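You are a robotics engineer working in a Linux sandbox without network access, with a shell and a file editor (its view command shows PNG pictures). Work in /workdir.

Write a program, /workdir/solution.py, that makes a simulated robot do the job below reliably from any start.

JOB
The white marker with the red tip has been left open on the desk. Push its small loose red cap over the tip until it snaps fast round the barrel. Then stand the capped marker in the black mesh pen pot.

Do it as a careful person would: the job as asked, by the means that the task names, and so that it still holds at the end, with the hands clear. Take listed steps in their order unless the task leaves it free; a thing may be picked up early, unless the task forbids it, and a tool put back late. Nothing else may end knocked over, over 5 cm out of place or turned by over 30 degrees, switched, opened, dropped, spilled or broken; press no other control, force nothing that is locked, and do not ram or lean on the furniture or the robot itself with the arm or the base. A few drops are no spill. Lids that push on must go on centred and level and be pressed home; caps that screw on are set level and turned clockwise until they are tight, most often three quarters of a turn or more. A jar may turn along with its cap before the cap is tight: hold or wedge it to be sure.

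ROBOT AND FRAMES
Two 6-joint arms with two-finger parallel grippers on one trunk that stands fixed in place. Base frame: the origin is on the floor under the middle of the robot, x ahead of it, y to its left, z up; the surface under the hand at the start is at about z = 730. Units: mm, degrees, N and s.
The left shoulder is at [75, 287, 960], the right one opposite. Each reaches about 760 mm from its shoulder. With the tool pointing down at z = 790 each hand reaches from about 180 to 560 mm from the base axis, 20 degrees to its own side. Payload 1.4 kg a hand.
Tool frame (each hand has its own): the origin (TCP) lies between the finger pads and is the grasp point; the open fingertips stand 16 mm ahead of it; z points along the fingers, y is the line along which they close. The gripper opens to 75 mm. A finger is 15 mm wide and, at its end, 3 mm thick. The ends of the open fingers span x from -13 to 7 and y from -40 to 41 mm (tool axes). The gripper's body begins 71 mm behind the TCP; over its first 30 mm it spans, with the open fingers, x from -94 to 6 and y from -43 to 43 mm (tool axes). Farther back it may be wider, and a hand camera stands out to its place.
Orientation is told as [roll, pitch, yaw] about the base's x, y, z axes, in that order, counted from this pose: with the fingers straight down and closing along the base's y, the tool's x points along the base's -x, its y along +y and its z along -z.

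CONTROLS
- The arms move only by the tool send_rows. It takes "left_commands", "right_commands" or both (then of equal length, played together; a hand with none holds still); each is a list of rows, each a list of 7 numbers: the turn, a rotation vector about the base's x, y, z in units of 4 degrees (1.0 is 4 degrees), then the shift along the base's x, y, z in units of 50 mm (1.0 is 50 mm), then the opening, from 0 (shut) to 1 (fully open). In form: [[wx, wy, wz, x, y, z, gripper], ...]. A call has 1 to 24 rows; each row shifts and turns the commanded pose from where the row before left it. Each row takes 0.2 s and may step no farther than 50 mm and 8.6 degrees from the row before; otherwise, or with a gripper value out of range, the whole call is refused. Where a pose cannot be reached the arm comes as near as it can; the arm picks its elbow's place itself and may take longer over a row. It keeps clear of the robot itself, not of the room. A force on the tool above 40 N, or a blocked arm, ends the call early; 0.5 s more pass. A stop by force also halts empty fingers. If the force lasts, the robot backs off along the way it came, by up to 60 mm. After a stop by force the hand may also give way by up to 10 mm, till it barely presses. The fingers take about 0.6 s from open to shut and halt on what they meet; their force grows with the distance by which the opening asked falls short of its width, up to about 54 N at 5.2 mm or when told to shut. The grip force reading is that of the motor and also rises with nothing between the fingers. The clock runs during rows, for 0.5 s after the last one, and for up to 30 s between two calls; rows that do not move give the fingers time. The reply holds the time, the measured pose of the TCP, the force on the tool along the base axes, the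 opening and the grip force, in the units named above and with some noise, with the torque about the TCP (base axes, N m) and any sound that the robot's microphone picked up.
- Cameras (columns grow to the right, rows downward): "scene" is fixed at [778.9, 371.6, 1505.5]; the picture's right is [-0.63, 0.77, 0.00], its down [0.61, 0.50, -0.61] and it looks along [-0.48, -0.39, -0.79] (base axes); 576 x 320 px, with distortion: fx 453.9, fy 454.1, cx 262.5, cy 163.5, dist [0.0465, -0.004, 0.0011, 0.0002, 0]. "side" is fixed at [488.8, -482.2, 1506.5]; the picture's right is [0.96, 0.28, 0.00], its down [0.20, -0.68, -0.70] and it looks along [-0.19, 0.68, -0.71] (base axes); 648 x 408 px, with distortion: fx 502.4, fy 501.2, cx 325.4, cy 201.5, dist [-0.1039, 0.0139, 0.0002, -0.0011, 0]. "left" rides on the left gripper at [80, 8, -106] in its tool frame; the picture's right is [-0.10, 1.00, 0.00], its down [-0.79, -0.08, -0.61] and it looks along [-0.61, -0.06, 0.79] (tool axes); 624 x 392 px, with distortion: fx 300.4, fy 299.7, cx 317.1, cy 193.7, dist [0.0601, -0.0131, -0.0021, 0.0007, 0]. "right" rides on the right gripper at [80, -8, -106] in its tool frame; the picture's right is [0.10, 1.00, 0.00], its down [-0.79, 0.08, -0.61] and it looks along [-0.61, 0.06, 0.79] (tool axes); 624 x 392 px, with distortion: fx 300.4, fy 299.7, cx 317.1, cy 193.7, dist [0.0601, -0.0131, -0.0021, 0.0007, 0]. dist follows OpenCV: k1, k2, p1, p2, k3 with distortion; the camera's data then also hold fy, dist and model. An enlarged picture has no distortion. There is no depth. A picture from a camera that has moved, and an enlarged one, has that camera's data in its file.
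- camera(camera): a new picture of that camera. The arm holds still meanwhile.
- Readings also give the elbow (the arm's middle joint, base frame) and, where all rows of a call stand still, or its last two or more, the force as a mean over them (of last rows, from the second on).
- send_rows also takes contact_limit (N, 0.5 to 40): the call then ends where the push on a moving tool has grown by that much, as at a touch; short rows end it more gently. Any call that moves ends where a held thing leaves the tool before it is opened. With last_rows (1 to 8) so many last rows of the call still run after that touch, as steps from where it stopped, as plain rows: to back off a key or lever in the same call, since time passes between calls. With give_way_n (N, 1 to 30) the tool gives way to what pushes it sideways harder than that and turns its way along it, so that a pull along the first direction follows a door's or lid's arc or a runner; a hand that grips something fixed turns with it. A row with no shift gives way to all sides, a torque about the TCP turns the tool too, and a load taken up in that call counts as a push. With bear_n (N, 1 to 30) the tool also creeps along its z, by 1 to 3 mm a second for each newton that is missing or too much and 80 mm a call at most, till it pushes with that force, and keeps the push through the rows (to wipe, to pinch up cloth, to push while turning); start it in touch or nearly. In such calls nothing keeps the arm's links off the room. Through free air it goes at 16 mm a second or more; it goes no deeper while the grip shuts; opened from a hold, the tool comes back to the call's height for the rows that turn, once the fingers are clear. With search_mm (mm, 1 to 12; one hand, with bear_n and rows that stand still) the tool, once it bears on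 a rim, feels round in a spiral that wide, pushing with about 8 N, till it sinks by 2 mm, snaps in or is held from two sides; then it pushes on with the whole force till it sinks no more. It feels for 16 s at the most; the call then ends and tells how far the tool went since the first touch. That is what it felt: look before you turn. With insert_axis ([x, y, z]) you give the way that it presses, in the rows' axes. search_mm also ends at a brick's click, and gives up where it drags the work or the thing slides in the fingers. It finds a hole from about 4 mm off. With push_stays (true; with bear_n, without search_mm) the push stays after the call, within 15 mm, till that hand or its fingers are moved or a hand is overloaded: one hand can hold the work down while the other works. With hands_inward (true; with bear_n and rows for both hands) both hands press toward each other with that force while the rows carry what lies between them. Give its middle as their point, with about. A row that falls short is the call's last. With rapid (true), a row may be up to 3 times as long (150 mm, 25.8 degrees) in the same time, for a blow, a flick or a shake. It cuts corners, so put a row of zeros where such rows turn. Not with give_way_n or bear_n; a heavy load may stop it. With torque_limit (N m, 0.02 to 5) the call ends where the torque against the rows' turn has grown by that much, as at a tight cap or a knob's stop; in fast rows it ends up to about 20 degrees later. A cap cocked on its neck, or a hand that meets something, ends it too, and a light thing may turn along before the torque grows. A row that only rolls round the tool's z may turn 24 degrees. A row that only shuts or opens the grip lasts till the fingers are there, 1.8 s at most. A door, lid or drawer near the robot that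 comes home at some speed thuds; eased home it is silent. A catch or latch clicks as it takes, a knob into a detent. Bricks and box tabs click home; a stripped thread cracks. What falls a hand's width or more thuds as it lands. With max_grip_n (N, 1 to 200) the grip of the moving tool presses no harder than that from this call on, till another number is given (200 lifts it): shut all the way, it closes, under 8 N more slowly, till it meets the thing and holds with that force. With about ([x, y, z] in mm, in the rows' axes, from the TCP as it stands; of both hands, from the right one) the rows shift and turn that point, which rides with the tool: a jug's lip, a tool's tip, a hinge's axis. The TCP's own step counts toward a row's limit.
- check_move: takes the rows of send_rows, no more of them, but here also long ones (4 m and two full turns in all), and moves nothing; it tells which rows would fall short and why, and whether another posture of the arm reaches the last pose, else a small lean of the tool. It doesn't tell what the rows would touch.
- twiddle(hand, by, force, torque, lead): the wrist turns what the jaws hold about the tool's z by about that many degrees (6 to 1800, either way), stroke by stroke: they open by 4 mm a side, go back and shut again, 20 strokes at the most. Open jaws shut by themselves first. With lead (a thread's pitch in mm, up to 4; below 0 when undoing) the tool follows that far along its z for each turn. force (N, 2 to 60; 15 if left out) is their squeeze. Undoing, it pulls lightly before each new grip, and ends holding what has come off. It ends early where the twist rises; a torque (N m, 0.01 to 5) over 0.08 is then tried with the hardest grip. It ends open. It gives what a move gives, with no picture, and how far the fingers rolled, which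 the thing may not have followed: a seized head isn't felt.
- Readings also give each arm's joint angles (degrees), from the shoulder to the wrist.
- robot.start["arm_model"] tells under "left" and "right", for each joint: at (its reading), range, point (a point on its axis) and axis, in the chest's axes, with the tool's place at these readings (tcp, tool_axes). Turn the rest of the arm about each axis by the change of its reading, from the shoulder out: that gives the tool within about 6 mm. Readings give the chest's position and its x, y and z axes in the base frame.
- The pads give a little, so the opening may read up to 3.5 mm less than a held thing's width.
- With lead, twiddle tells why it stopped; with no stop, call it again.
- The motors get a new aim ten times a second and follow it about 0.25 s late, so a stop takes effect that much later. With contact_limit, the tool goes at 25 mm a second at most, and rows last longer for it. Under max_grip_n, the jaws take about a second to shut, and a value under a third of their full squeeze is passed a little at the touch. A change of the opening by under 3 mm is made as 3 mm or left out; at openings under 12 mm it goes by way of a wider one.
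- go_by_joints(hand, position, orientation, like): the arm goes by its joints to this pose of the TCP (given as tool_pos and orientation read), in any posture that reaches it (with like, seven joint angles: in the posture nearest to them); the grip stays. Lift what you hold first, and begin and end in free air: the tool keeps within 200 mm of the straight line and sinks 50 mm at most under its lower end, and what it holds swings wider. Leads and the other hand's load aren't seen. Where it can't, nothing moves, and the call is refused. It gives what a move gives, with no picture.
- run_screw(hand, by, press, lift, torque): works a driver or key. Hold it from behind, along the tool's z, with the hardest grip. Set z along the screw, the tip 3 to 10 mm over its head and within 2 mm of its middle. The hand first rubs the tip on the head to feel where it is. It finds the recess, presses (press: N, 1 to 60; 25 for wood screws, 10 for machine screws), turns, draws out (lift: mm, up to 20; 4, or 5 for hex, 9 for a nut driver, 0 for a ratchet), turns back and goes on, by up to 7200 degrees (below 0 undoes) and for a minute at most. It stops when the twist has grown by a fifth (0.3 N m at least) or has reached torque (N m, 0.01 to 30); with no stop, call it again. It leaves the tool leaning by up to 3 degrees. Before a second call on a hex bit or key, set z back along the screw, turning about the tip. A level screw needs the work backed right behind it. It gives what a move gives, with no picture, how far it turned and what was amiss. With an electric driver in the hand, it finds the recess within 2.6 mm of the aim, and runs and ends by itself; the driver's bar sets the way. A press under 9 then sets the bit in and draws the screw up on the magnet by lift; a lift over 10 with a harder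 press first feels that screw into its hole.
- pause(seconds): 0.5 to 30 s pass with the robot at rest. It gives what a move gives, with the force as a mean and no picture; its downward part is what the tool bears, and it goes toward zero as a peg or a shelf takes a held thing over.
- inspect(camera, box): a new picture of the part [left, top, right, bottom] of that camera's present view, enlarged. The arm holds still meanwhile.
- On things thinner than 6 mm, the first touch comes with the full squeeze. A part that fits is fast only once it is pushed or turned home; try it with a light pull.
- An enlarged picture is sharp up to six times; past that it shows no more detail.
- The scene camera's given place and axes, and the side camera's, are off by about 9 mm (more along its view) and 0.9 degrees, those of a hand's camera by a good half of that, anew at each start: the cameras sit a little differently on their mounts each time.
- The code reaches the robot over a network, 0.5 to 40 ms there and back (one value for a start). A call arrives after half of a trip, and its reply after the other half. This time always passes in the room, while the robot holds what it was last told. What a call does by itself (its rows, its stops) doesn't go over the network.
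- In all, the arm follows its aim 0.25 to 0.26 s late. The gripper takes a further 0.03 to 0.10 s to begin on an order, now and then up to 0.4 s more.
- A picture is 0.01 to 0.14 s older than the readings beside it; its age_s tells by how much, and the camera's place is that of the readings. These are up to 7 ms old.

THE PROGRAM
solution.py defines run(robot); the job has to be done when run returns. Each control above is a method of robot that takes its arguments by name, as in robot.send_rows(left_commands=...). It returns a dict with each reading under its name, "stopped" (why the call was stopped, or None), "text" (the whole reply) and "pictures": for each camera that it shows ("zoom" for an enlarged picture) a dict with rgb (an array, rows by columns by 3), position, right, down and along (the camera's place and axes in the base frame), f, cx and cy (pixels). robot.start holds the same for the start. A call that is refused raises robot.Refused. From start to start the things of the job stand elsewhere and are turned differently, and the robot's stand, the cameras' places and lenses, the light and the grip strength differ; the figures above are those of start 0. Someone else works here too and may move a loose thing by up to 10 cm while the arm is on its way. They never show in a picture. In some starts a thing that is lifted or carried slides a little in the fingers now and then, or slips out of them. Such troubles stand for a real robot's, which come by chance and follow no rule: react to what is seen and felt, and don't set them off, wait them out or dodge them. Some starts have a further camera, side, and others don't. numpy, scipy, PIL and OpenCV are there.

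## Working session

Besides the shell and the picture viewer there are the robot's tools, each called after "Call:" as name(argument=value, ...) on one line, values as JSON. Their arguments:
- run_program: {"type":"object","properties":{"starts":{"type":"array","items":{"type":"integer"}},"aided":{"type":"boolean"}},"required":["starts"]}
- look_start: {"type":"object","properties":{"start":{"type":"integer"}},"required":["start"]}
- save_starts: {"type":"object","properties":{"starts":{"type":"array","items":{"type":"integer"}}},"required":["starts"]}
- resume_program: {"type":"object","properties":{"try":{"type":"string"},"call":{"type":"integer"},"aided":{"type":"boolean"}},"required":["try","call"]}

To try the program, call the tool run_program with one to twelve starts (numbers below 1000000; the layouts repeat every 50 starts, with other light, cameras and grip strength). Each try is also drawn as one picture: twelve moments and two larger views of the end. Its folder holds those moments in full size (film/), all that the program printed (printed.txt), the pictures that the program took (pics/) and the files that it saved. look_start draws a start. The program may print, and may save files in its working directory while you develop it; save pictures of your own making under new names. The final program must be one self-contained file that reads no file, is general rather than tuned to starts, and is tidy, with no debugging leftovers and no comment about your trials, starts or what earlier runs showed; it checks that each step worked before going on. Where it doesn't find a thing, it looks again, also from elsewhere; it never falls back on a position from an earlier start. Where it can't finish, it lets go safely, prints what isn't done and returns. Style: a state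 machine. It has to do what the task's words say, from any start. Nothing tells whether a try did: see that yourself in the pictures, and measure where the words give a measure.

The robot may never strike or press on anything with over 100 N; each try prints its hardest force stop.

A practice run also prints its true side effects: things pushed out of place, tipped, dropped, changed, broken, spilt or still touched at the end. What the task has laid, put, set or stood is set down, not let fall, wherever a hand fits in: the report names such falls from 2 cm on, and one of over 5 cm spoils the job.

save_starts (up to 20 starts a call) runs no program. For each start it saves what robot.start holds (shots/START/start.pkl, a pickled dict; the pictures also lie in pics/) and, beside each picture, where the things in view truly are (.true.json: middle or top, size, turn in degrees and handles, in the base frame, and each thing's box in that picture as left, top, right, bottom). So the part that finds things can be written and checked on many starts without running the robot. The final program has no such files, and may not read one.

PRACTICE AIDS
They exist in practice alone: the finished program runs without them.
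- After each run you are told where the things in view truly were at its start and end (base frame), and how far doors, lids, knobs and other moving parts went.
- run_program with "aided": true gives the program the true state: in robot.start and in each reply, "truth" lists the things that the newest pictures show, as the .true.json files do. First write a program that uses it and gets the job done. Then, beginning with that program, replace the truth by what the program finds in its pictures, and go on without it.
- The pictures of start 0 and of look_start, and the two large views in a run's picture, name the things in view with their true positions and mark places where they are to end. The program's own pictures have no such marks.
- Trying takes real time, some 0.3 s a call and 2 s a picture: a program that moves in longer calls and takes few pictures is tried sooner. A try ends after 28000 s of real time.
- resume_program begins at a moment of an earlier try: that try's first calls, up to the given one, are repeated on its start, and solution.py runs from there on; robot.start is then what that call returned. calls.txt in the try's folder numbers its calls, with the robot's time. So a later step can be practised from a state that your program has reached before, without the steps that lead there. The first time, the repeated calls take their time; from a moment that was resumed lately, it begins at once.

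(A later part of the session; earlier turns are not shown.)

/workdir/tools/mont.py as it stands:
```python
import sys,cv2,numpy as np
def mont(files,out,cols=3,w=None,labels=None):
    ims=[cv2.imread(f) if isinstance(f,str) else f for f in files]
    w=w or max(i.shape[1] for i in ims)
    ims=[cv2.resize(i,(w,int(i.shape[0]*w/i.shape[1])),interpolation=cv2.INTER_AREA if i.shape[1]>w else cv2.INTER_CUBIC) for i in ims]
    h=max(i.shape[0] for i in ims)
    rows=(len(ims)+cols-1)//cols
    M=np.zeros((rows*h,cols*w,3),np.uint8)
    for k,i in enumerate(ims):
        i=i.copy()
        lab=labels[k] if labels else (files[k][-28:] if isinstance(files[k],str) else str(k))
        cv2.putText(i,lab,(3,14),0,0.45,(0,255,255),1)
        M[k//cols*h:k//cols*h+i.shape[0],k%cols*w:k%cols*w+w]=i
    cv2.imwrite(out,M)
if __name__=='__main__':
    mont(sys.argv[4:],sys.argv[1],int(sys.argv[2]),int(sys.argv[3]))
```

```bash
cd /workdir && cat src/e_scout.py src/f_job.py src/z_dbg.py
```

```text
# ----------------------------------------------------------------- finding

class Scout:
    """Finds and measures things through the cameras."""
    LOOKOUTS = ((290, 130, 1000), (400, 250, 980), (240, 330, 1020))

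    def __init__(self, rig):
        self.rig = rig

    def search(self, shape, views):
        """A shape resting on the desk, from plain views and close looks at the likeliest spots; or None."""
        if shape is POT:
            return self.search_pot(views)
        leads = [(guesses(view, shape, spot, 8)[0][0], name, spot)
                 for name, view in views.items() for spot in red_spots(view)]
        for match, name, spot in sorted(leads, key=lambda lead: -lead[0])[:6]:
            view = self.rig.look_closely(name, spot, 45 if shape is CAP else 90) if match > 0.35 else None
            body = view and recognise(view, shape, spot)
            show("search", view, [body])  #dbg
            if body:
                return body
        return None

    def search_pot(self, views, near=None):
        """The pot, anywhere or near a place; or None."""
        leads = [(match, name, spot) for name, view in views.items()
                 for error in ((0, -18, 18, -36, 36) if name in self.rig.arms else (0,))
                 for match, spot in pot_spots(view, DESK + error)
                 if near is None or np.linalg.norm(spot - near) < 160]
        for match, name, spot in sorted(leads, key=lambda lead: -lead[0])[:4]:
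            pot = Body(POT, pose(spot, np.eye(3)), (25.0, 3.0))
            view = self.rig.look_closely(name, place(pot.pose, POT.points()), 30)
            if view:
                pot = settle_pot(view, pot)
                show("pot", view, [pot])  #dbg
                note("pot", name, round(match, 2), spot.round(), round(pot.fit, 2), pot.at(0).round(), pot.axis.round(2))  #dbg
                if pot.fit > 0.55 and abs(pot.at(0)[2] - DESK) < 55 and angle_between(pot.axis, UP) < 12:
                    return pot
        return None

    def sight_pot(self, name, near):
        return self.search_pot({name: self.rig.look(name)}, near)

    def sight_over_pot(self, pot, marker):
        """How far to the side of its reckoned place the right camera shows the end of the hanging marker.

        The camera must not have moved since it saw the pot.  Gives no offset if the barrel does not stand out.
        """
        view = self.rig.look_closely("right", np.vstack([place(pot.pose, POT.points()), marker.at(0)]), 20)
        seen = pot.shifted(0.0, (4.0, 1.5))
        track([view], [seen], (8, 6, 4, 3, 2, 2))
        note("still", round(seen.fit, 2), round(pot.fit, 2), (seen.middle - pot.middle).round(1))  #dbg
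        if seen.fit < 0.7 * pot.fit or np.linalg.norm(seen.middle - pot.middle) > 8:
            raise Setback("the pot has moved")
        ray, end = unit(marker.centre - view.eye), marker.at(-BARREL_LENGTH)
        side = unit(np.cross(UP, ray))
        barrels = [Body(BARE, swing(end, turn(ray * tilt), side * shift) @ marker.pose, (8.0, 4.0))
                   for shift in range(-32, 33, 4) for tilt in (-6, -2, 2, 6)]
        for barrel in barrels:
            track([view], [barrel], (4, 4, 3, 2))
        barrel = max(barrels, key=lambda body: body.barrel_fit)
        show("over", view, [seen, barrel])  #dbg
        note("over", round(barrel.barrel_fit, 2), (side * (side @ (barrel.at(-BARREL_LENGTH) - end))).round(1), "rival", round(max(b.barrel_fit for b in barrels if abs(side @ (b.at(-60) - barrel.at(-60))) > 5), 2))  #dbg
        return side * (side @ (barrel.at(-BARREL_LENGTH) - end)) * (barrel.barrel_fit > 0.6)

    def find(self, shape):
        """Search through all cameras as they stand, then with the empty hands at other places."""
        rig = self.rig
        for lookout in (None, *self.LOOKOUTS):
            for arm in rig.arms.values():
                if lookout and not arm.load:
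                    rig.travel(arm, arm.reaching(np.array(lookout) * (1, arm.side, 1)))
            body = self.search(shape, {name: rig.look(name) for name in rig.lenses})
            if body:
                return body
        raise Missing(f"the {shape.name} is nowhere to be seen")

    def sight(self, arm, body, reach):
        """Where a thing is, from a close view of where it is thought to be; None if it is not there."""
        points = np.vstack([place(body.pose, body.shape.points(RED)), body.at(0 if body.shape is CAP else -20)])
        view = self.rig.look_closely(arm.name, points, reach + 10)
        if view is None:
            return None
        guess, slid = (body.shifted(0.0, (reach / 2, 3.0)) for _ in range(2))
        slide(view, slid, reach)
        seen = max(settle_on(view, guess), settle_on(view, slid), key=lambda fitted: fitted.fit)
        show("sight", view, [seen])  #dbg
        note("sight", body.shape.name, round(seen.fit, 2), round(seen.barrel_fit, 2), "moved", (seen.middle - body.middle).round(1), round(angle_between(seen.axis, body.axis), 1), "in tool", place(inverse(arm.pose), seen.pose[:3, 3]).round(1), (arm.pose[:3, :3].T @ seen.axis).round(2))  #dbg
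        return seen if seen.fit > 0.6 and angle_between(seen.axis, body.axis) < 15 else None

    def check_load(self, arm):
        """Measure anew how a held thing sits in the fingers."""
        seen = self.sight(arm, arm.held(), 12)
        if seen:
            arm.load = seen.moved(inverse(arm.pose))

    def sight_joint(self, marker):
        """The held marker and cap, as the right arm reckons, from the cameras of both hands."""
        rig, left, right = self.rig, self.rig.left, self.rig.right
        own, cap = left.held((3.0, 2.0)), right.held()
        near = rig.look_closely("right", np.vstack([marker.at(-25), cap.at(CAP_LENGTH)]), 20)
        far = rig.look_closely("left", np.vstack([own.at(-15), own.at(55)]), 20)
        if near is None or far is None:
            raise Setback("the tip and the cap are not in sight")
        track([far], [own])
        left.load = own.moved(inverse(left.pose))
        track([near], [marker, cap])
        note("  single", place(inverse(marker.pose), cap.at(0)).round(1), round(angle_between(marker.axis, cap.axis), 1), round(marker.fit, 2), round(cap.fit, 2), "own", round(own.fit, 2), left.load.at(0).round(1))  #dbg
        tries = []
        for error in (0, -6, 6, -12, 12, -18, 18, -24, 24):
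            pair = [marker.shifted(unit(marker.middle - near.eye) * error), cap.shifted(0.0)]
            views = [near, far.seen_from(pair[0].pose @ inverse(own.pose) @ far.camera)]
            views[1].mask_fingers(right.pose, right.gap)
            track(views, pair)
            pair[1] = with_best_clip(views[1], pair[1])
            track(views, pair, (6, 4, 3, 2, 2))
            tries.append((min(body.fit for body in pair), pair))
            if tries[-1][0] >= max(t[0] for t in tries): best_views = views  #dbg
            if tries[-1][0] > 0.8:
                break
        fit, pair = max(tries, key=lambda entry: entry[0])
        for view in best_views: show("joint", view, pair)  #dbg
        note("joint", place(inverse(pair[0].pose), pair[1].at(0)).round(1), round(angle_between(pair[0].axis, pair[1].axis), 1), [round(t[0], 2) for t in tries])  #dbg
        if fit < 0.5:
            raise Setback("the tip and the cap were not seen together")
        return pair

    def stands_in_pot(self, name, near):
        """Whether a camera shows the pot with the cap above its rim, upright or leaning."""
        pot = self.sight_pot(name, near)
        if pot is None:
            return False
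        upright = shifted(pot.pose, pot.axis * (POT_FLOOR + BARREL_LENGTH))
        view = self.rig.look_closely(name, place(upright, CAP.middle), 70)
        if view is None:
            return False
        leanings = [np.zeros(3), *(heading(a) * lean for a in range(0, 360, 45) for lean in (14, 28))]
        caps = [Body(CAP, swing(pot.at(35), turn(lean)) @ upright, (10.0, 6.0)) for lean in leanings]
        matches = [slide(view, cap, 25) for cap in caps]
        cap = max((settle_on(view, caps[k]) for k in np.argsort(matches)[-4:]), key=lambda cap: cap.fit)
        offset = place(inverse(pot.pose), cap.middle)
        show("inpot", view, [cap])  #dbg
        note("in pot", name, round(cap.fit, 2), offset.round(), round(angle_between(cap.axis, UP)))  #dbg
        return cap.fit > 0.55 and np.hypot(*offset[:2]) < 65 and abs(offset[2] - POT_HEIGHT - 15) < 30
# --------------------------------------------------------------------- job

class Job:
    """The job as a state machine: each state is a method that returns the next state."""
    MOST_SETBACKS = 14

    def __init__(self, robot):
        self.rig = Rig(robot)
        self.scout = Scout(self.rig)
        self.left, self.right = self.rig.left, self.rig.right
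        self.leads = {}           # where things on the desk were last seen, by shape
        self.pot = None           # the middle of the pot's foot
        self.homes = {}           # where the marker and the cap were first taken from: free patches of the desk
        self.skew = np.eye(4)     # from the left arm's reckoning to the right arm's
        self.engaged = False      # the cap is held at the tip or on it
        self.capped = False
        self.stand = None         # the left tool's pose with the marker on the pot's floor
        self.peek = None          # its pose for looking at the pot, while the marker may be in there
        self.tried_axes, self.tried_lookouts = [], []
        self.setbacks = 0
        self.trouble = ""

    def run(self):
        state = self.survey
        while state:
            note("==", state.__name__, self.rig.reply["t"])  #dbg
            try:
                state = state()
            except (Setback, self.rig.robot.Refused) as setback:
                note("SETBACK", setback)  #dbg
                self.trouble = str(setback)
                self.setbacks += 5 if isinstance(setback, Missing) else 1
                state = self.recover

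    # ---- states that steer

    def survey(self):
        rig = self.rig
        pictures = rig.robot.start["pictures"]
        for arm in rig.arms.values():
            rig.calibrate(arm, pictures[arm.name])
        views = {name: rig.view(name, picture) for name, picture in pictures.items()}
        self.leads = {shape: self.scout.search(shape, views) for shape in (MARKER, CAP, POT)}
        return self.choose

    def choose(self):
        """The next step, from what is done and what the hands hold."""
        if self.pot is None:
            self.pot = np.append(self.locate(POT).at(0)[:2], DESK)
        if not self.capped:
            if not self.right.load:
                return self.take_cap
            return self.line_up if self.left.load else self.take_marker
        if not self.left.load:
            return self.take_capped if self.peek is None else self.check_pot
        return self.carry_to_pot if self.left.load.axis[0] < 0 else self.turn_round

    def recover(self):
        if self.setbacks > self.MOST_SETBACKS:
            return self.give_up
        self.draw_back()
        return self.choose

    def give_up(self):
        """Put down what is held, and tell what is left to do."""
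        for step in (self.draw_back, lambda: self.put_back(self.right), lambda: self.put_back(self.left)):
            try:
                step()
            except (Setback, self.rig.robot.Refused) as setback:
                print(f"A hand could not be cleared: {setback}")
        undone = "" if self.capped else "the cap is not on the marker, and "
        print(f"Not done: {undone}the marker does not stand in the pot ({self.trouble}).")

    def draw_back(self):
        """Draw the hands apart and up."""
        rig = self.rig
        for arm in rig.arms.values():
            if not arm.load:
                rig.grip(arm, OPENING)
        if self.engaged:
            self.engaged = False
            rig.move(self.right, shifted(self.right.pose, self.tried_axes[-1] * 65), pace=8.0)
        for arm in rig.arms.values():
            rig.rise(arm)

    # ---- taking and laying down

    def take_cap(self):
        return self.fetch(self.right, CAP)

    def take_marker(self):
        return self.fetch(self.left, MARKER)

    def take_capped(self):
        return self.fetch(self.left, CAPPED)

    def turn_round(self):
        """Lay the capped marker down so that the same hand can take it by the cap."""
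        self.scout.check_load(self.left)
        self.lay_down(self.left, self.left)
        return self.choose

    def locate(self, shape):
        return self.leads.pop(shape, None) or self.scout.find(shape)

    def fetch(self, arm, shape):
        """Take a thing in a working grip; if it lies awkwardly for that, first move it."""
        body = self.locate(shape)
        rating, grip = best_grip(arm, body, working_grips(body), self.pot)
        note("grip", round(rating, 2), grip and (grip.side.round(2), grip.lean))  #dbg
        if rating > 0:
            self.take(arm, body, grip)
            return self.choose
        for helper in (arm, self.rig.other(arm)):
            rating, grip = best_grip(helper, body, handling_grips(body), self.pot)
            if rating > 0:
                self.put_back(helper)
                self.take(helper, body, grip)
                self.lay_down(helper, arm)
                self.setbacks += 1
                return self.choose
        raise Missing(f"the {shape.name} lies where no hand can take it")

    def take(self, arm, body, grip):
        """Take a thing from the desk, looking at it anew at every stage of the way down."""
        rig = self.rig
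        arm.opening = OPENING / 75
        rig.travel(arm, grip.hover(body, 120), then=[grip.hover(body, 60), grip.tool(body)])
        if not arm.calibrated:
            rig.calibrate(arm, rig.look(arm.name).picture)
        for height, reach in ((120, 45), (60, 20), (20, 12), (6, 8), (6, 6), (6, 6)):
            if height < 120:
                rig.move(arm, grip.hover(body, height), within=None if height > 30 else 1.5)
            seen = self.scout.sight(arm, body, reach)
            if seen is None:
                raise Setback(f"the {body.shape.name} is no longer where it was seen")
            body = seen
            if height < 10 and distance(arm.pose, grip.hover(body, height)) < 2.5:
                break
        rig.move(arm, grip.tool(body), pace=6.0, within=1.5, corrections=1)
        miss = place(inverse(arm.pose), grip.tool(body)[:3, 3])  #dbg
        rig.grip(arm, 0)
        note("gap", arm.gap, rig.reply[arm.name + "_finger_force"], "miss", miss.round(1), round(twist(arm.pose, grip.tool(body)), 1), "F", arm.force)  #dbg
        if not 14 < arm.gap < 24:
            raise Setback(f"the fingers missed the {body.shape.name}")
        load = body.moved(inverse(arm.pose))
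        arm.load = load.shifted(-Y_AXIS * load.at(grip.station)[1])
        arm.source = (body.centre, body.axis, arm.pose[:3, 1])
        self.homes.setdefault(body.shape, body.centre - UP * (CAP_LENGTH / 2 - RADIUS) * body.standing)
        rig.rise(arm)
        self.scout.check_load(arm)

    def set_down(self, arm, tool):
        rig = self.rig
        rig.travel(arm, shifted(tool, UP * 10), then=[tool], within=2.5)
        rig.move(arm, shifted(tool, -UP * 3), pace=5.0)
        note("laid", (arm.pose - tool)[:3, 3].round(1), arm.force)  #dbg
        self.leads[arm.load.shape], arm.load = arm.held(), None
        rig.grip(arm, OPENING)
        rig.rise(arm)

    def put_back(self, arm):
        if arm.load:
            self.set_down(arm, holding(arm.load, *arm.source))

    def lay_down(self, arm, taker):
        rating, tool = laying(arm, taker, self.homes[CAP if arm.load.shape is CAP else MARKER], self.pot)
        note("laying", round(rating, 2), arm.load.moved(tool).axis.round(2))  #dbg
        self.set_down(arm, tool)

    # ---- capping

    def line_up(self):
        """Bring the cap's mouth just in front of the tip."""
        rig, left, right = self.rig, self.left, self.right
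        tool_left, tool_right = meeting(left, right, self.homes[MARKER], self.pot, self.tried_axes)
        if tool_left is None:
            self.put_back(left)
            self.put_back(right)
            raise Setback("the hands cannot meet as they hold the parts")
        axis = left.load.moved(tool_left).axis
        self.tried_axes.append(axis)
        rig.travel(right, shifted(tool_right, axis * RUN_UP))
        rig.travel(left, tool_left, within=3.0)
        self.engaged = True
        rig.move(right, shifted(tool_right, axis * 70), within=3.0)
        marker = self.scout.sight(right, left.held(), 30)
        if marker is None:
            raise Setback("the tip was not seen in front of the cap")
        self.skew = marker.pose @ inverse(left.held().pose)
        for gap in (45, 37, 37, 37, 37):
            self.bring_cap(gap)
            marker, cap = self.scout.sight_joint(left.held((4.0, 4.0)).moved(self.skew))
            right.load, self.skew = cap.moved(inverse(right.pose)), marker.pose @ inverse(left.held().pose)
            if gap < 40 and np.hypot(*self.cap_offset()[:2]) < 1.5:
                return self.slide_on
        raise Setback("the cap would not line up with the tip")

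    def slide_on(self):
        for gap, corrections in ((31, 3), (25, 2), (18, 1), (10, 0), (0, 0)):
            self.bring_cap(gap, corrections)
            if self.cap_offset()[2] > gap + 8:
                raise Setback("the cap caught on the tip")
        return self.press_home

    def press_home(self):
        """Press harder until the cap snaps on, then try it with a light pull."""
        rig, left, right = self.rig, self.left, self.right
        joint, rest = left.held(), {left: left.pose, right: right.pose}

        def ramp(start, end):
            forces = [*np.linspace(start, end, 2 + int(abs(end - start) / 2)), end, end]
            rig.play({arm: [arm.pressing(tool, joint.at(0), joint.axis * force * arm.side) for force in forces]
                      for arm, tool in rest.items()})
            note("ramp", end, self.cap_offset().round(1), "moved", [((a.pose - t)[:3, 3] @ joint.pose[:3, :3]).round(1).tolist() for a, t in rest.items()], [round(twist(a.pose, t), 1) for a, t in rest.items()], "F", [round(a.force @ joint.axis, 1) for a in rest], rig.sounds)  #dbg
            return end

        rig.sounds, force = "", 0.0
        while "snap" not in rig.sounds and force < 22:
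            force = ramp(force, max(7.0, force + 3))
        ramp(force, 0.0)
        seated = self.cap_offset()[2]
        ramp(0.0, -3.0)
        given = self.cap_offset()[2] - seated
        ramp(-3.0, 0.0)
        if "snap" not in rig.sounds.rpartition("pop")[2] or seated > 6 or given > 7:
            raise Setback("the cap did not snap fast")
        return self.let_go_cap

    def let_go_cap(self):
        rig, left, right = self.rig, self.left, self.right
        cap = right.held()
        clip = inverse(self.skew @ left.pose)[:3, :3] @ cap.pose[:3, 1]
        left.load = Body(CAPPED, pose(left.load.at(0), frame(left.load.axis, clip)))
        right.load, self.capped, self.engaged = None, True, False
        rig.grip(right, OPENING)
        rig.move(right, shifted(right.pose, cap.axis * 70))
        return self.choose

    def cap_offset(self):
        """The cap's mouth in the marker's frame."""
        return place(inverse(self.skew @ self.left.held().pose), self.right.held().at(0))

    def bring_cap(self, gap, corrections=4):
        """Put the cap on the marker's axis, its mouth a gap from the shoulder."""
        marker, cap = self.left.held().moved(self.skew), self.right.held()
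        rotation = turn(np.degrees(np.cross(cap.axis, marker.axis)))
        goal = swing(cap.at(0), rotation, marker.at(gap) - cap.at(0)) @ self.right.pose
        self.rig.move(self.right, goal, pace=6.0, within=1.2, corrections=corrections)
        note("bring", gap, self.cap_offset().round(1), self.right.force, self.left.force)  #dbg

    # ---- standing it in the pot

    def carry_to_pot(self):
        """Hold the marker upright over the pot.

        The left camera measures the pot on the way but cannot see it from there, so the right
        camera watches that the pot stays where it is.
        """
        rig, scout, left, right = self.rig, self.scout, self.left, self.right
        above = UP * (POT_HEIGHT + 18)
        stand = standing_in(left, self.pot)
        self.peek = peeking(left, self.pot, stand)
        swept = np.vstack([left.balls(p) for p in (*rig.route(left, self.peek), shifted(stand, above), stand)])
        self.tried_lookouts.append(watching(right, self.pot, swept, self.tried_lookouts))
        right.opening = 1.0
        rig.travel(right, self.tried_lookouts[-1])
        rig.travel(left, self.peek)
        watched = scout.sight_pot("right", self.pot)
        pot = watched and scout.sight_pot("left", self.pot)
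        if pot is None:
            self.pot = None
            raise Setback("the pot is no longer where it was seen")
        self.pot = np.append(pot.at(0)[:2], DESK)
        scout.check_load(left)
        self.stand = standing_in(left, pot.at(POT_HEIGHT) - UP * POT_HEIGHT)
        note("standing", left.solve(self.stand).round(), left.load.moved(self.stand).axis.round(2), "peek", left.joints.round(), round(twist(self.peek, self.stand)))  #dbg
        rig.travel(left, shifted(self.stand, above + UP * 10))
        skew = watched.at(POT_HEIGHT) - pot.at(POT_HEIGHT)
        for _ in range(4):
            rig.move(left, shifted(self.stand, above), pace=10.0, within=2.5)
            offset = scout.sight_over_pot(watched, left.held().shifted(skew))
            if "truth" in rig.robot.start: note("TRUE", [(t["name"], t["centre"], t.get("tilt")) for t in rig.robot.camera(camera="right")["truth"] if t["name"] in ("marker", "marker cap", "pen pot")])  #dbg
            self.stand, skew = shifted(self.stand, -offset), skew + offset
            if np.linalg.norm(offset) < 8:
                return self.lower
        raise Setback("the marker would not line up with the pot")

    def lower(self):
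        """Lower the marker until the pot's floor bears it, and let go."""
        rig, left = self.rig, self.left
        for height in (80, 45, 14):
            rig.move(left, shifted(self.stand, UP * height), pace=10.0, within=4.0)
        for _ in range(8):
            before = left.pose[2, 3]
            rig.move(left, shifted(left.pose, -UP * 4), pace=5.0)
            note("low", (left.pose - self.stand)[:3, 3].round(1), left.force)  #dbg
            if before - left.pose[2, 3] < 1.5 and before < self.stand[2, 3] + 8:
                break
        if "truth" in rig.robot.start: note("TRUE", [(t["name"], t["centre"], t.get("tilt")) for t in rig.robot.camera(camera="right")["truth"] if t["name"] in ("marker", "marker cap", "pen pot")])  #dbg
        left.load = None
        rig.grip(left, OPENING)
        rig.move(left, shifted(left.pose, UP * 20 - left.pose[:3, 2] * 75), pace=10.0)
        return self.check_pot

    def check_pot(self):
        """Take the hand away and look whether the marker stands in the pot."""
        self.rig.travel(self.left, self.peek)
        self.peek = None
        if any(self.scout.stands_in_pot(name, self.pot) for name in ("left", "right", *self.rig.fixed)):
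            print("Done: the capped marker stands in the pot.")
            return None
        raise Setback("the marker was not seen standing in the pot")


def run(robot):
    Job(robot).run()
np.set_printoptions(suppress=True, linewidth=200, legacy="1.25")  #dbg
DBG = {"n": 0, "robot": None}  #dbg
def note(*a):  #dbg
    with open("log.txt", "a") as f: print(*a, file=f)  #dbg
def show(tag, view, bodies):  #dbg
    if view is None: return  #dbg
    im = np.ascontiguousarray(view.raw[..., ::-1]).copy()  #dbg
    for b in bodies:  #dbg
        if b is None: continue  #dbg
        _, px, _, kinds = outline(view, b, [o for o in bodies if o is not None and o is not b])  #dbg
        for (u, v), k in zip(px, kinds): cv2.circle(im, (int(round(u)), int(round(v))), 0, (0, 255, 0) if k else (255, 255, 0), -1)  #dbg
    for P in view.fingers: cv2.polylines(im, [np.rint(P).astype(np.int32)], True, (120, 60, 0), 1)  #dbg
    cv2.putText(im, tag + " " + " ".join(f"{b.fit:.2f}/{b.barrel_fit:.2f}" for b in bodies if b), (3, 380 if im.shape[0] > 385 else 310), 0, 0.5, (255, 255, 255), 1)  #dbg
    DBG["n"] += 1  #dbg
    cv2.imwrite(f"v{DBG['n']:03d}_{tag}.jpg", im, [cv2.IMWRITE_JPEG_QUALITY, 90])  #dbg
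    pic = {k: v for k, v in view.picture.items() if k != "rgb"}  #dbg
    pic["png"] = cv2.imencode(".png", np.ascontiguousarray(view.picture["rgb"]))[1]  #dbg
    pickle.dump(dict(pic=pic, camera=view.camera, fingers=view.fingers, bodies=[(b.shape.name, b.pose, b.fit, b.barrel_fit) for b in bodies if b]), open(f"v{DBG['n']:03d}_{tag}.pkl", "wb"))  #dbg
```

```bash
cd /workdir && cat tools/ed.py tools/ld.py tools/rep.py tools/t10.py; cut -c1-220 runs/021_start10/log.txt | head -60; ls runs/021_start10 | head -80
```

```text
def sub(p,a,b,new):
    s=open(p).read(); i=s.index(a); j=s.index(b,i) if b else len(s); open(p,'w').write(s[:i]+new+s[j:])
def rep(p,a,new):
    s=open(p).read(); assert a in s,(p,a); open(p,'w').write(s.replace(a,new))
G,V,A,P,S,J=['/workdir/src/'+n for n in 'a_geo.py b_vis.py c_arm.py d_plan.py e_scout.py f_job.py'.split()]
import sys,json,pickle,glob,os; sys.path.insert(0,'/workdir/tools'); from mont import mont
for f in sorted(glob.glob('/workdir/src/*.py')): exec(compile(open(f).read(),f,'exec'))
class Rb: pass
def load(s):
    r=Rb(); r.start=pickle.load(open(f'/workdir/shots/{s}/start.pkl','rb')); return r
def truths(s):
    T={}
    for f in glob.glob(f'/workdir/shots/{s}/pics/*.true.json'):
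        for t in json.load(open(f))['things']: T[t['name']]=t
    return T
def loadv(f):
    d=pickle.load(open(f,'rb')); pic=dict(d['pic']); pic['rgb']=cv2.imdecode(pic.pop('png'),1)
    v=View(pic,d['camera']); v.fingers=d['fingers']
    SH={s.name:s for s in (MARKER,CAP,CAPPED,POT)}
    return v,[Body(SH[b[0]],b[1],fit=b[2],barrel_fit=b[3]) for b in d['bodies']]
import sys,glob,os,re
ds=sorted(glob.glob('/workdir/runs/*'),key=lambda d:(d.split('/')[-1][:3],int(d.split('start')[-1])))[-int(sys.argv[1]):]
for d in ds:
    L=open(d+'/log.txt').read().splitlines() if os.path.exists(d+'/log.txt') else []
    P=open(d+'/printed.txt').read().strip().splitlines()
    f=[float(re.search(r'sight \D+ ([\d.]+)',l).group(1)) for l in L if l.startswith('sight')]
    sn=[l.split()[1] for l in L if l.startswith('ramp') and 'snap' in l][:1]
    jf=[max(eval(l[l.rindex('['):])) for l in L if l.startswith('joint')]
    pf=[l.split(']')[1].split()[0] for l in L if l.startswith('pot')]
    T=[]
    for l in L:
        if l.startswith('TRUE'):
            t={n:c for n,c,_ in eval(l[5:])}
            if 'marker' in t and 'pen pot' in t: T.append([round(a-b) for a,b in zip(t['marker'],t['pen pot'])])
    print(os.path.basename(d),'|',P[-1][:150].replace(': the capped marker stands in the pot.','') if P else '','| sight',sorted(f)[:2],'joint',jf,'snap',*sn,'pot',*pf,T or '',' ; '.join(l[7:] for l in L if l.startswith('in pot')))
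    st=''
    for l in L:
        if l.startswith('=='): st=l.split()[1]
        if l.startswith(('SETBACK','STOP','MISSES')) or (l.startswith('TEXT') and l!="TEXT ['heard: snap']"): print('    ',st,l[:170])
exec(open('/workdir/tools/ld.py').read())
import sys
SH={s.name:s for s in (MARKER,CAP,CAPPED,POT)}
def crop(view,bodies,k=3,pad=30):
    im=np.ascontiguousarray(view.raw[...,::-1])
    pts=[outline(view,b,[o for o in bodies if o is not b]) for b in bodies]
    P=np.vstack([p[1][p[3]!=0] for p in pts]); lo=np.maximum(P.min(0)-pad,0).astype(int); hi=(P.max(0)+pad).astype(int)
    c=cv2.resize(im[lo[1]:hi[1],lo[0]:hi[0]],None,fx=k,fy=k,interpolation=cv2.INTER_CUBIC)
    for p in pts:
        for q,kk in zip(p[1],p[3]): cv2.circle(c,tuple(np.rint((q-lo+0.5)*k-0.5).astype(int).tolist()),1,(0,255,0) if kk else (255,255,0),-1)
    return c
if __name__=='__main__':
    ims=[]
    for f in sys.argv[1:]:
        v,bs=loadv(f)
        ims.append(crop(v,bs))
    H=max(i.shape[0] for i in ims)
    cv2.imwrite('/workdir/viz/m.png',np.hstack([np.pad(i,((0,H-i.shape[0]),(0,4),(0,0))) for i in ims]))
== survey 0.0
calib left [-0.8  0.6 -6.4] 0.95
calib right [-4.6  3.3 -0.5] 1.0
recognise marker [305. -15. 744.] ['0.99/0.49', '0.40/0.00', '0.30/0.00', '0.99/0.97'] [-0.99  0.14  0.02]
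recognise cap [ 415. -195.  744.] ['0.96/0.00', '0.71/0.00', '0.66/0.00', '0.72/0.00'] [-0.02 -0.    1.  ]
pot left 0.84 [468. 165. 730.] 0.72 [466. 165. 730.] [ 0.02 -0.02  1.  ]
== choose 0.0
== take_cap 0.0
grip 1.0 (array([-0.03, -1.  ,  0.  ]), 20)
sight cap 0.98 0.0 moved [40.2 17.7  8.6] 2.5 in tool [ -2.  -35.2 155.6] [-0.3   0.   -0.95]
sight cap 0.97 0.0 moved [-4.2  1.6 -0.8] 0.6 in tool [20.1  2.7 88.2] [-0.32  0.01 -0.95]
sight cap 0.98 0.0 moved [-1.2 -2.6  0.1] 0.6 in tool [18.8 -0.4 44.3] [-0.33  0.01 -0.94]
sight cap 0.97 0.0 moved [ 0.3 -2.2  0.4] 0.4 in tool [12.9 -0.1 31.9] [-0.34  0.   -0.94]
gap 17.0 59.7 miss [0.4 0.9 0.5] 0.2 F [-0.13  0.33  1.21]
sight cap 0.84 0.0 moved [ 0.  -0.2 -0.4] 0.3 in tool [10.  -0.  28.1] [-0.34  0.   -0.94]
== choose 24.7
== take_marker 24.7
grip 1.0 (array([-0.99,  0.14,  0.02]), 0)
sight marker 0.99 0.61 moved [15.3 -4.7  5.1] 0.5 in tool [-19.1  -4.8 126.4] [ 1.   -0.01 -0.  ]
sight marker 0.93 0.36 moved [1.4 3.7 1.6] 0.3 in tool [ 4.8  6.3 70.5] [ 1. -0. -0.]
sight marker 0.93 0.47 moved [-3.   0.1  0.4] 0.3 in tool [15.6 -0.5 27.9] [ 1.  0. -0.]
sight marker 0.94 0.67 moved [-0.9 -0.9  0.7] 0.6 in tool [14.8 -1.6 13.2] [ 1.  0. -0.]
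sight marker 0.93 0.67 moved [-0.2 -0.2  0.3] 0.5 in tool [15.2 -1.  14.8] [ 1.    0.   -0.01]
gap 17.0 60.2 miss [1.2 1.6 0.5] 0.1 F [-4.02  3.77  1.42]
sight marker 0.34 0.0 moved [ 5.9 -0.6  0.4] 1.1 in tool [10.1 -0.1  9.3] [ 1.    0.02 -0.  ]
== choose 46.4
== line_up 46.4
meeting 0.84 [363. -67. 880.] (array([-0.84,  0.22,  0.5 ]), array([29., 66., 53., 64., 26., 29.]), array([ 63.,  12., 131.,  12., 128., -82.]), 51)
sight marker 0.48 0.11 moved [-2.6 11.  14.1] 25.9 in tool [ 30.6 -10.6  80.3] [-0.05 -0.35 -0.94]
SETBACK the tip was not seen in front of the cap
== recover 60.2
== choose 65.5
== line_up 65.5
meeting 0.99 [423. -97. 900.] (array([-0.68, -0.18,  0.71]), array([28., 63., 55., 49., 31., 70.]), array([ 39.,  -2., 140., -10., 125.,  64.]), 51)
MISSES [17.2, 4.9, 9.4] [27.9 64.1 55.1 48.  31.  70.2] [ 3.9 -1.4 -1. ]
SETBACK something holds the left hand up
== recover 80.6
== choose 82.6
== line_up 82.6
meeting 0.73 [423. -97. 900.] (array([-0.22, -0.84,  0.5 ]), array([ 33.,  49.,  69.,  68.,  57., 102.]), array([ 16.,   3., 150., -22.,  61.,  75.]), 51)
sight marker 0.3 0.22 moved [ 9.6 12.2 12.3] 3.3 in tool [38.  18.3 99.3] [-0.36 -0.03 -0.93]
SETBACK the tip was not seen in front of the cap
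== recover 93.9
== choose 98.8
== line_up 98.8
meeting 0.49 [423. -97. 900.] (array([-0.68, -0.18,  0.71]), array([28., 63., 55., 49., 31., 70.]), array([ 39.,  -2., 140., -10., 125.,  64.]), 51)
sight marker 0.23 0.02 moved [ 8.4 17.2 15.8] 3.4 in tool [33.8 24.9 95.3] [-0.31 -0.04 -0.95]
SETBACK the tip was not seen in front of the cap
== recover 109.8
== choose 114.8
== line_up 114.8
meeting 0.49 [423. -97. 900.] (array([-0.68, -0.18,  0.71]), array([28., 63., 55., 49., 31., 70.]), array([ 39.,  -2., 140., -10., 125.,  64.]), 51)
MISSES [4.7, 6.7] [27.9 62.2 55.2 48.6 30.6 70.1] [ 1.  -1.8 -1.1]
MISSES [4.7, 6.7, 6.3] [28.  62.3 55.2 48.4 30.6 70.1] [ 3.5 -0.6  0.5]
sight marker 0.19 0.15 moved [15.1 16.6 13.9] 4.8 in tool [29.1 25.4 98.4] [-0.32 -0.07 -0.94]
SETBACK the tip was not seen in front of the cap
== recover 122.4
MISSES [11.9, 6.7] [28.  62.5 53.3 51.5 30.6 70.1] [ 4.2 -2.4 -3. ]
== choose 127.4
== line_up 127.4
calls.txt
film
film.png
log.txt
pics
printed.txt
solution.py
v001_search.jpg
v001_search.pkl
v002_search.jpg
v002_search.pkl
v003_pot.jpg
v003_pot.pkl
v004_sight.jpg
v004_sight.pkl
v005_sight.jpg
v005_sight.pkl
v006_sight.jpg
v006_sight.pkl
v007_sight.jpg
v007_sight.pkl
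v008_sight.jpg
v008_sight.pkl
v009_sight.jpg
v009_sight.pkl
v010_sight.jpg
v010_sight.pkl
v011_sight.jpg
v011_sight.pkl
v012_sight.jpg
v012_sight.pkl
v013_sight.jpg
v013_sight.pkl
v014_sight.jpg
v014_sight.pkl
v015_sight.jpg
v015_sight.pkl
v016_sight.jpg
v016_sight.pkl
v017_sight.jpg
v017_sight.pkl
v018_sight.jpg
v018_sight.pkl
v019_sight.jpg
v019_sight.pkl
v020_sight.jpg
v020_sight.pkl
v021_sight.jpg
v021_sight.pkl
v022_sight.jpg
v022_sight.pkl
v023_sight.jpg
v023_sight.pkl
v024_sight.jpg
v024_sight.pkl
v025_sight.jpg
v025_sight.pkl
v026_sight.jpg
v026_sight.pkl
v027_sight.jpg
v027_sight.pkl
```

```bash
cd /workdir && python3 tools/mont.py viz/m.png 3 600 runs/021_start10/v013_sight.jpg runs/021_start10/v014_sight.jpg runs/021_start10/v015_sight.jpg runs/021_start10/v016_sight.jpg runs/021_start10/v017_sight.jpg runs/021_start10/v018_sight.jpg; cut -c1-200 runs/021_start14/log.txt | sed -n 18,90p
```

```text
== choose 25.5
== take_marker 25.5
grip 1.0 (array([-1.  , -0.03,  0.01]), 10)
sight marker 0.99 0.65 moved [-8.5  6.2 -2. ] 1.9 in tool [  5.8   4.2 134.1] [ 0.98  0.   -0.19]
sight marker 0.96 0.28 moved [2.6 3.9 1.4] 0.8 in tool [12.  10.2 73.2] [ 0.98  0.   -0.21]
sight marker 0.97 0.42 moved [1.2 1.6 0.5] 0.3 in tool [13.9  1.  27.3] [ 0.98 -0.   -0.18]
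sight marker 1.0 0.74 moved [0.3 0.6 1.1] 1.0 in tool [15.5  1.2 12.4] [ 0.98  0.   -0.19]
gap 17.0 59.8 miss [-0.7 -0.4 -0.9] 0.1 F [-3.81  3.62  0.86]
sight marker 0.95 0.46 moved [-0.5  0.4  0.9] 0.9 in tool [15.2  0.2  6.9] [ 0.98  0.01 -0.18]
== choose 42.8
== line_up 42.8
meeting 1.0 [422. -96. 900.] (array([-0.5 , -0.5 ,  0.71]), array([31., 54., 59., 56., 54., 89.]), array([ 24.,  -5., 142., -12.,  93.,  56.]), 35)
sight marker 0.56 0.11 moved [16.3 -0.5  2.8] 6.2 in tool [ 23.6   6.8 108.8] [-0.31 -0.1  -0.95]
SETBACK the tip was not seen in front of the cap
== recover 58.4
MISSES [8.7, 5.9] [31.4 53.5 56.5 59.5 53.9 89.3] [ 6.8 -3.1 -0.2]
== choose 63.2
== line_up 63.2
meeting 0.88 [422. -96. 900.] (array([-0.71,  0.  ,  0.71]), array([28., 55., 74., 24., 31., 77.]), array([ 46.,   1., 139., -15., 134.,  33.]), 35)
sight marker 0.94 0.62 moved [ -3.9  -2.5 -10.3] 7.0 in tool [42.9 -1.9 98.5] [-0.3  -0.11 -0.95]
bring 45 [-0.4 -0.8 45.4] [ 0.8  1.4 -0.8] [-1.5 -0.5  0.4]
  single [-0.6  0.4 45.1] 1.4 0.99 1.0 own 1.0 [15.   0.3  7.2]
joint [-4.6 -1.4 48.6] 0.8 [0.88]
bring 37 [ 0.9  0.8 37.2] [-0.5  0.1  1.9] [-2.4  0.5  1.2]
  single [ 2.4  0.5 35.7] 0.6 0.87 0.97 own 0.96 [15.   0.3  7.2]
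joint [ 1.6  0.1 36.3] 0.3 [0.84]
bring 37 [ 0.9 -0.6 36.6] [ 1.2 -1.9  0.2] [-2.   0.2  1.3]
  single [ 2.5 -0.5 35.7] 0.1 0.89 1.0 own 1.0 [15.   0.3  7.2]
joint [ 1.5 -1.  36.9] 0.3 [0.87]
bring 37 [ 2.1  2.7 37.7] [-0.2  1.4  1.4] [-0.9 -0.1  1.5]
  single [ 3.   4.1 36.7] 0.3 0.94 1.0 own 0.98 [15.   0.3  7.2]
joint [ 1.3  3.3 38.2] 0.7 [0.88]
bring 37 [-1.1 -0.4 36.6] [-2.3 -0.9 -0.1] [-1.9  0.3  1.3]
  single [-0.6  0.7 35.4] 0.5 0.93 1.0 own 0.97 [15.   0.3  7.2]
joint [-1.8  0.1 36.7] 0.4 [0.88]
SETBACK the cap would not line up with the tip
== recover 92.8
== choose 98.2
== line_up 98.2
meeting 0.5 [422. -96. 900.] (array([-0.5 , -0.5 ,  0.71]), array([31., 53., 60., 56., 54., 89.]), array([ 24.,  -5., 143., -13.,  93.,  55.]), 35)
sight marker 0.36 0.16 moved [-14.9  -7.9  12.5] 5.8 in tool [33.3  2.4 77.1] [-0.35 -0.1  -0.93]
SETBACK the tip was not seen in front of the cap
== recover 107.4
== choose 111.5
== line_up 111.5
meeting 0.5 [422. -96. 900.] (array([-0.5 , -0.5 ,  0.71]), array([31., 53., 60., 56., 54., 89.]), array([ 24.,  -5., 143., -13.,  93.,  55.]), 35)
sight marker 0.49 0.09 moved [17.5 -1.1  5.3] 6.4 in tool [ 24.9   4.8 109.9] [-0.29 -0.09 -0.95]
SETBACK the tip was not seen in front of the cap
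== recover 117.5
== choose 121.6
== line_up 121.6
meeting 0.5 [422. -96. 900.] (array([-0.5 , -0.5 ,  0.71]), array([31., 53., 60., 56., 54., 89.]), array([ 24.,  -5., 143., -13.,  93.,  55.]), 35)
sight marker 0.28 0.25 moved [-13.2  -8.6  10.2] 6.9 in tool [31.   3.5 77.4] [-0.32 -0.13 -0.94]
SETBACK the tip was not seen in front of the cap
== recover 129.5
== choose 133.7
== line_up 133.7
meeting 0.5 [422. -96. 900.] (array([-0.5 , -0.5 ,  0.71]), array([31., 53., 60., 56., 54., 89.]), array([ 24.,  -5., 143., -13.,  93.,  55.]), 35)
sight marker 0.42 0.07 moved [15.6 -0.   2.1] 4.1 in tool [ 27.7   2.4 107.6] [-0.31 -0.04 -0.95]
SETBACK the tip was not seen in front of the cap
== recover 139.9
MISSES [9.1, 6.0] [31.4 53.1 57.1 59.3 54.  88.9] [ 0.3 -1.2 -1.6]
== choose 144.8
== line_up 144.8
meeting 0.5 [422. -96. 900.] (array([-0.5 , -0.5 ,  0.71]), array([31., 53., 60., 56., 54., 89.]), array([ 24.,  -5., 143., -13.,  93.,  55.]), 35)
sight marker 0.36 0.19 moved [-17.1  -8.1  12.7] 6.5 in tool [35.9 -0.1 72.9] [-0.34 -0.1  -0.93]
SETBACK the tip was not seen in front of the cap
== recover 150.8
== choose 155.0
== line_up 155.0
meeting 0.5 [422. -96. 900.] (array([-0.5 , -0.5 ,  0.71]), array([31., 53., 60., 56., 54., 89.]), array([ 24.,  -5., 143., -13.,  93.,  55.]), 35)
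MISSES [8.5, 5.6] [31.3 53.  59.3 55.5 54.1 88.8] [ 2.4 -1.1  1.2]
sight marker 0.66 0.71 moved [-2.8  2.4 -5.7] 7.8 in tool [ 45.3  -1.3 100.4] [-0.33 -0.13 -0.94]
```

View /workdir/viz/m.png

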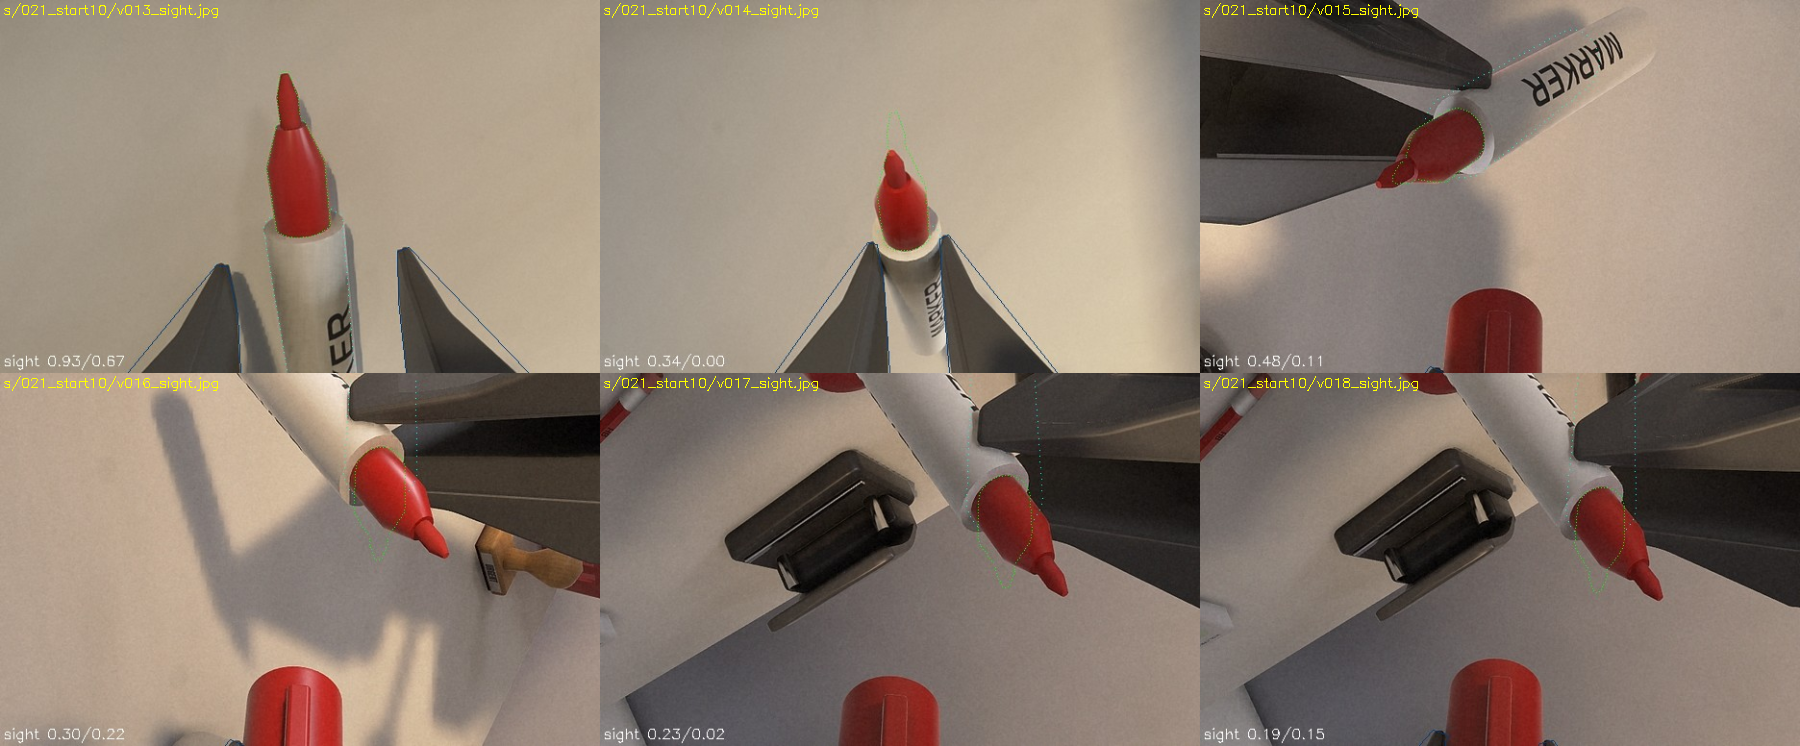

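```bash
cd /workdir && ls runs/021_start14 | grep jpg | tr '\n' ' '; python3 tools/mont.py viz/m.png 3 600 $(ls runs/021_start14/v0{13,14,15,26,27,28}*.jpg); sed -n 90,130p runs/021_start14/log.txt | cut -c1-200
```

```text
v001_search.jpg v002_search.jpg v003_pot.jpg v004_sight.jpg v005_sight.jpg v006_sight.jpg v007_sight.jpg v008_sight.jpg v009_sight.jpg v010_sight.jpg v011_sight.jpg v012_sight.jpg v013_sight.jpg v014_sight.jpg v015_sight.jpg v016_sight.jpg v017_joint.jpg v018_joint.jpg v019_joint.jpg v020_joint.jpg v021_joint.jpg v022_joint.jpg v023_joint.jpg v024_joint.jpg v025_joint.jpg v026_joint.jpg v027_sight.jpg v028_sight.jpg v029_sight.jpg v030_sight.jpg v031_sight.jpg v032_sight.jpg v033_joint.jpg v034_joint.jpg v035_joint.jpg v036_joint.jpg v037_joint.jpg v038_joint.jpg v039_joint.jpg v040_joint.jpg v041_joint.jpg v042_joint.jpg v043_sight.jpg v044_sight.jpg v045_sight.jpg v046_sight.jpg v047_sight.jpg v048_sight.jpg v049_pot.jpg v050_pot.jpg v051_sight.jpg v052_over.jpg v053_pot.jpg v054_inpot.jpg sight marker 0.66 0.71 moved [-2.8  2.4 -5.7] 7.8 in tool [ 45.3  -1.3 100.4] [-0.33 -0.13 -0.94]
bring 45 [-2.3 -1.2 43.5] [-1.3  0.4 -4.4] [-5.   2.5  0.9]
  single [ 0.7  1.  44.8] 0.8 0.99 0.92 own 0.96 [15.1  0.3  7. ]
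joint [-4.8 -0.3 49.5] 5.3 [0.19, 0.0, 0.92]
bring 37 [ 1.   1.2 37.5] [0.6 0.7 3. ] [-4.4  2.2  0.5]
  single [ 1.3  2.4 36.1] 0.6 0.95 1.0 own 0.96 [15.2  0.3  6.9]
joint [ 0.6  2.2 37.1] 1.5 [0.94]
bring 37 [ 0.7 -0.4 36.7] [ 1.   1.2 -0.9] [-3.8  1.7 -0.4]
  single [ 1.9 -0.9 36. ] 0.1 0.97 1.0 own 0.96 [15.2  0.3  7. ]
joint [ 1.2 -1.2 37.1] 0.2 [0.93]
bring 37 [ 0.3 -0.9 36.8] [ 0.4  0.5 -0.8] [-3.8  2.2 -1.1]
  single [ 1.6 -0.9 36.3] 0.8 0.93 1.0 own 0.98 [15.2  0.3  6.9]
joint [ 1.2 -1.1 37.2] 0.2 [0.95]
bring 37 [ 0.7 -0.6 37.4] [-2.1 -2.  -1.4] [-3.1  1.  -0.3]
  single [ 1.4 -0.4 36.4] 0.4 0.93 1.0 own 1.0 [15.3  0.3  6.9]
joint [ 0.8 -0.6 37.2] 0.1 [0.95]
== slide_on 178.2
bring 31 [-0.9 -0.1 30.2] [-4.9 -2.1  0.1] [-3.3  2.2 -0.5]
bring 25 [-0.5 -0.8 25.6] [-2.5 -2.2  0.1] [-3.4  1.6 -0.9]
bring 18 [ 1.4  1.  17.5] [-1.4 -0.5 -0.5] [-3.7  1.3 -0.2]
bring 10 [-0.9 -0.6 10.6] [-2.  -2.2  1.1] [-2.8  1.6 -1.9]
bring 0 [-0.5 -0.5  1.4] [-2.2 -2.3  0.5] [-2.7  1.4  0.5]
== press_home 185.0
ramp 7.0 [-0.5 -0.7 -3.4] moved [[-0.6, -0.9, 3.1], [-0.5, -0.6, -1.7]] [0.5, 0.3] F [-6.4, 8.9] 
TEXT ['heard: snap']
ramp 10.0 [-0.8 -0.7 -6.3] moved [[-0.1, -1.4, 5.0], [-0.3, -0.9, -2.7]] [0.7, 0.4] F [-8.6, 11.2] snap
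ramp 0.0 [ 0.2 -0.6 -0.1] moved [[0.5, 0.4, -0.6], [1.3, 0.6, -2.1]] [0.5, 0.5] F [0.3, 0.1] snap
ramp -3.0 [-0.  -1.4  2.3] moved [[0.6, 1.6, -3.0], [1.3, 0.9, -2.1]] [0.7, 0.4] F [2.7, -0.2] snap
ramp 0.0 [ 0.4 -0.5 -0.8] moved [[0.3, -0.9, -0.1], [1.3, -0.4, -2.2]] [0.6, 0.4] F [0.2, 1.3] snap
== let_go_cap 192.8
== choose 195.5
== turn_round 195.5
sight capped marker 0.97 0.38 moved [ 0.2 -1.2 -2.4] 3.7 in tool [14.3  0.1  8.3] [ 0.99  0.   -0.14]
laying 1.0 [ 0.71  0.71 -0.  ]
laid [-1.   0.7  1.8] [-3.2  3.6  3.5]
== choose 216.0
== take_capped 216.0
grip 1.0 (array([-0.71, -0.71, -0.  ]), 0)
sight capped marker 0.92 0.71 moved [ 5.2 -7.5  0.1] 3.4 in tool [ 20.  -14.6 131.7] [-1.    0.03  0.05]
sight capped marker 0.84 0.96 moved [-0.   0.6  2.4] 1.9 in tool [21.6  6.5 77. ] [-1.   -0.01  0.05]
sight capped marker 1.0 0.48 moved [ 3.   4.3 -4.5] 3.6 in tool [16.4  1.2 34. ] [-1.    0.01 -0.07]
```

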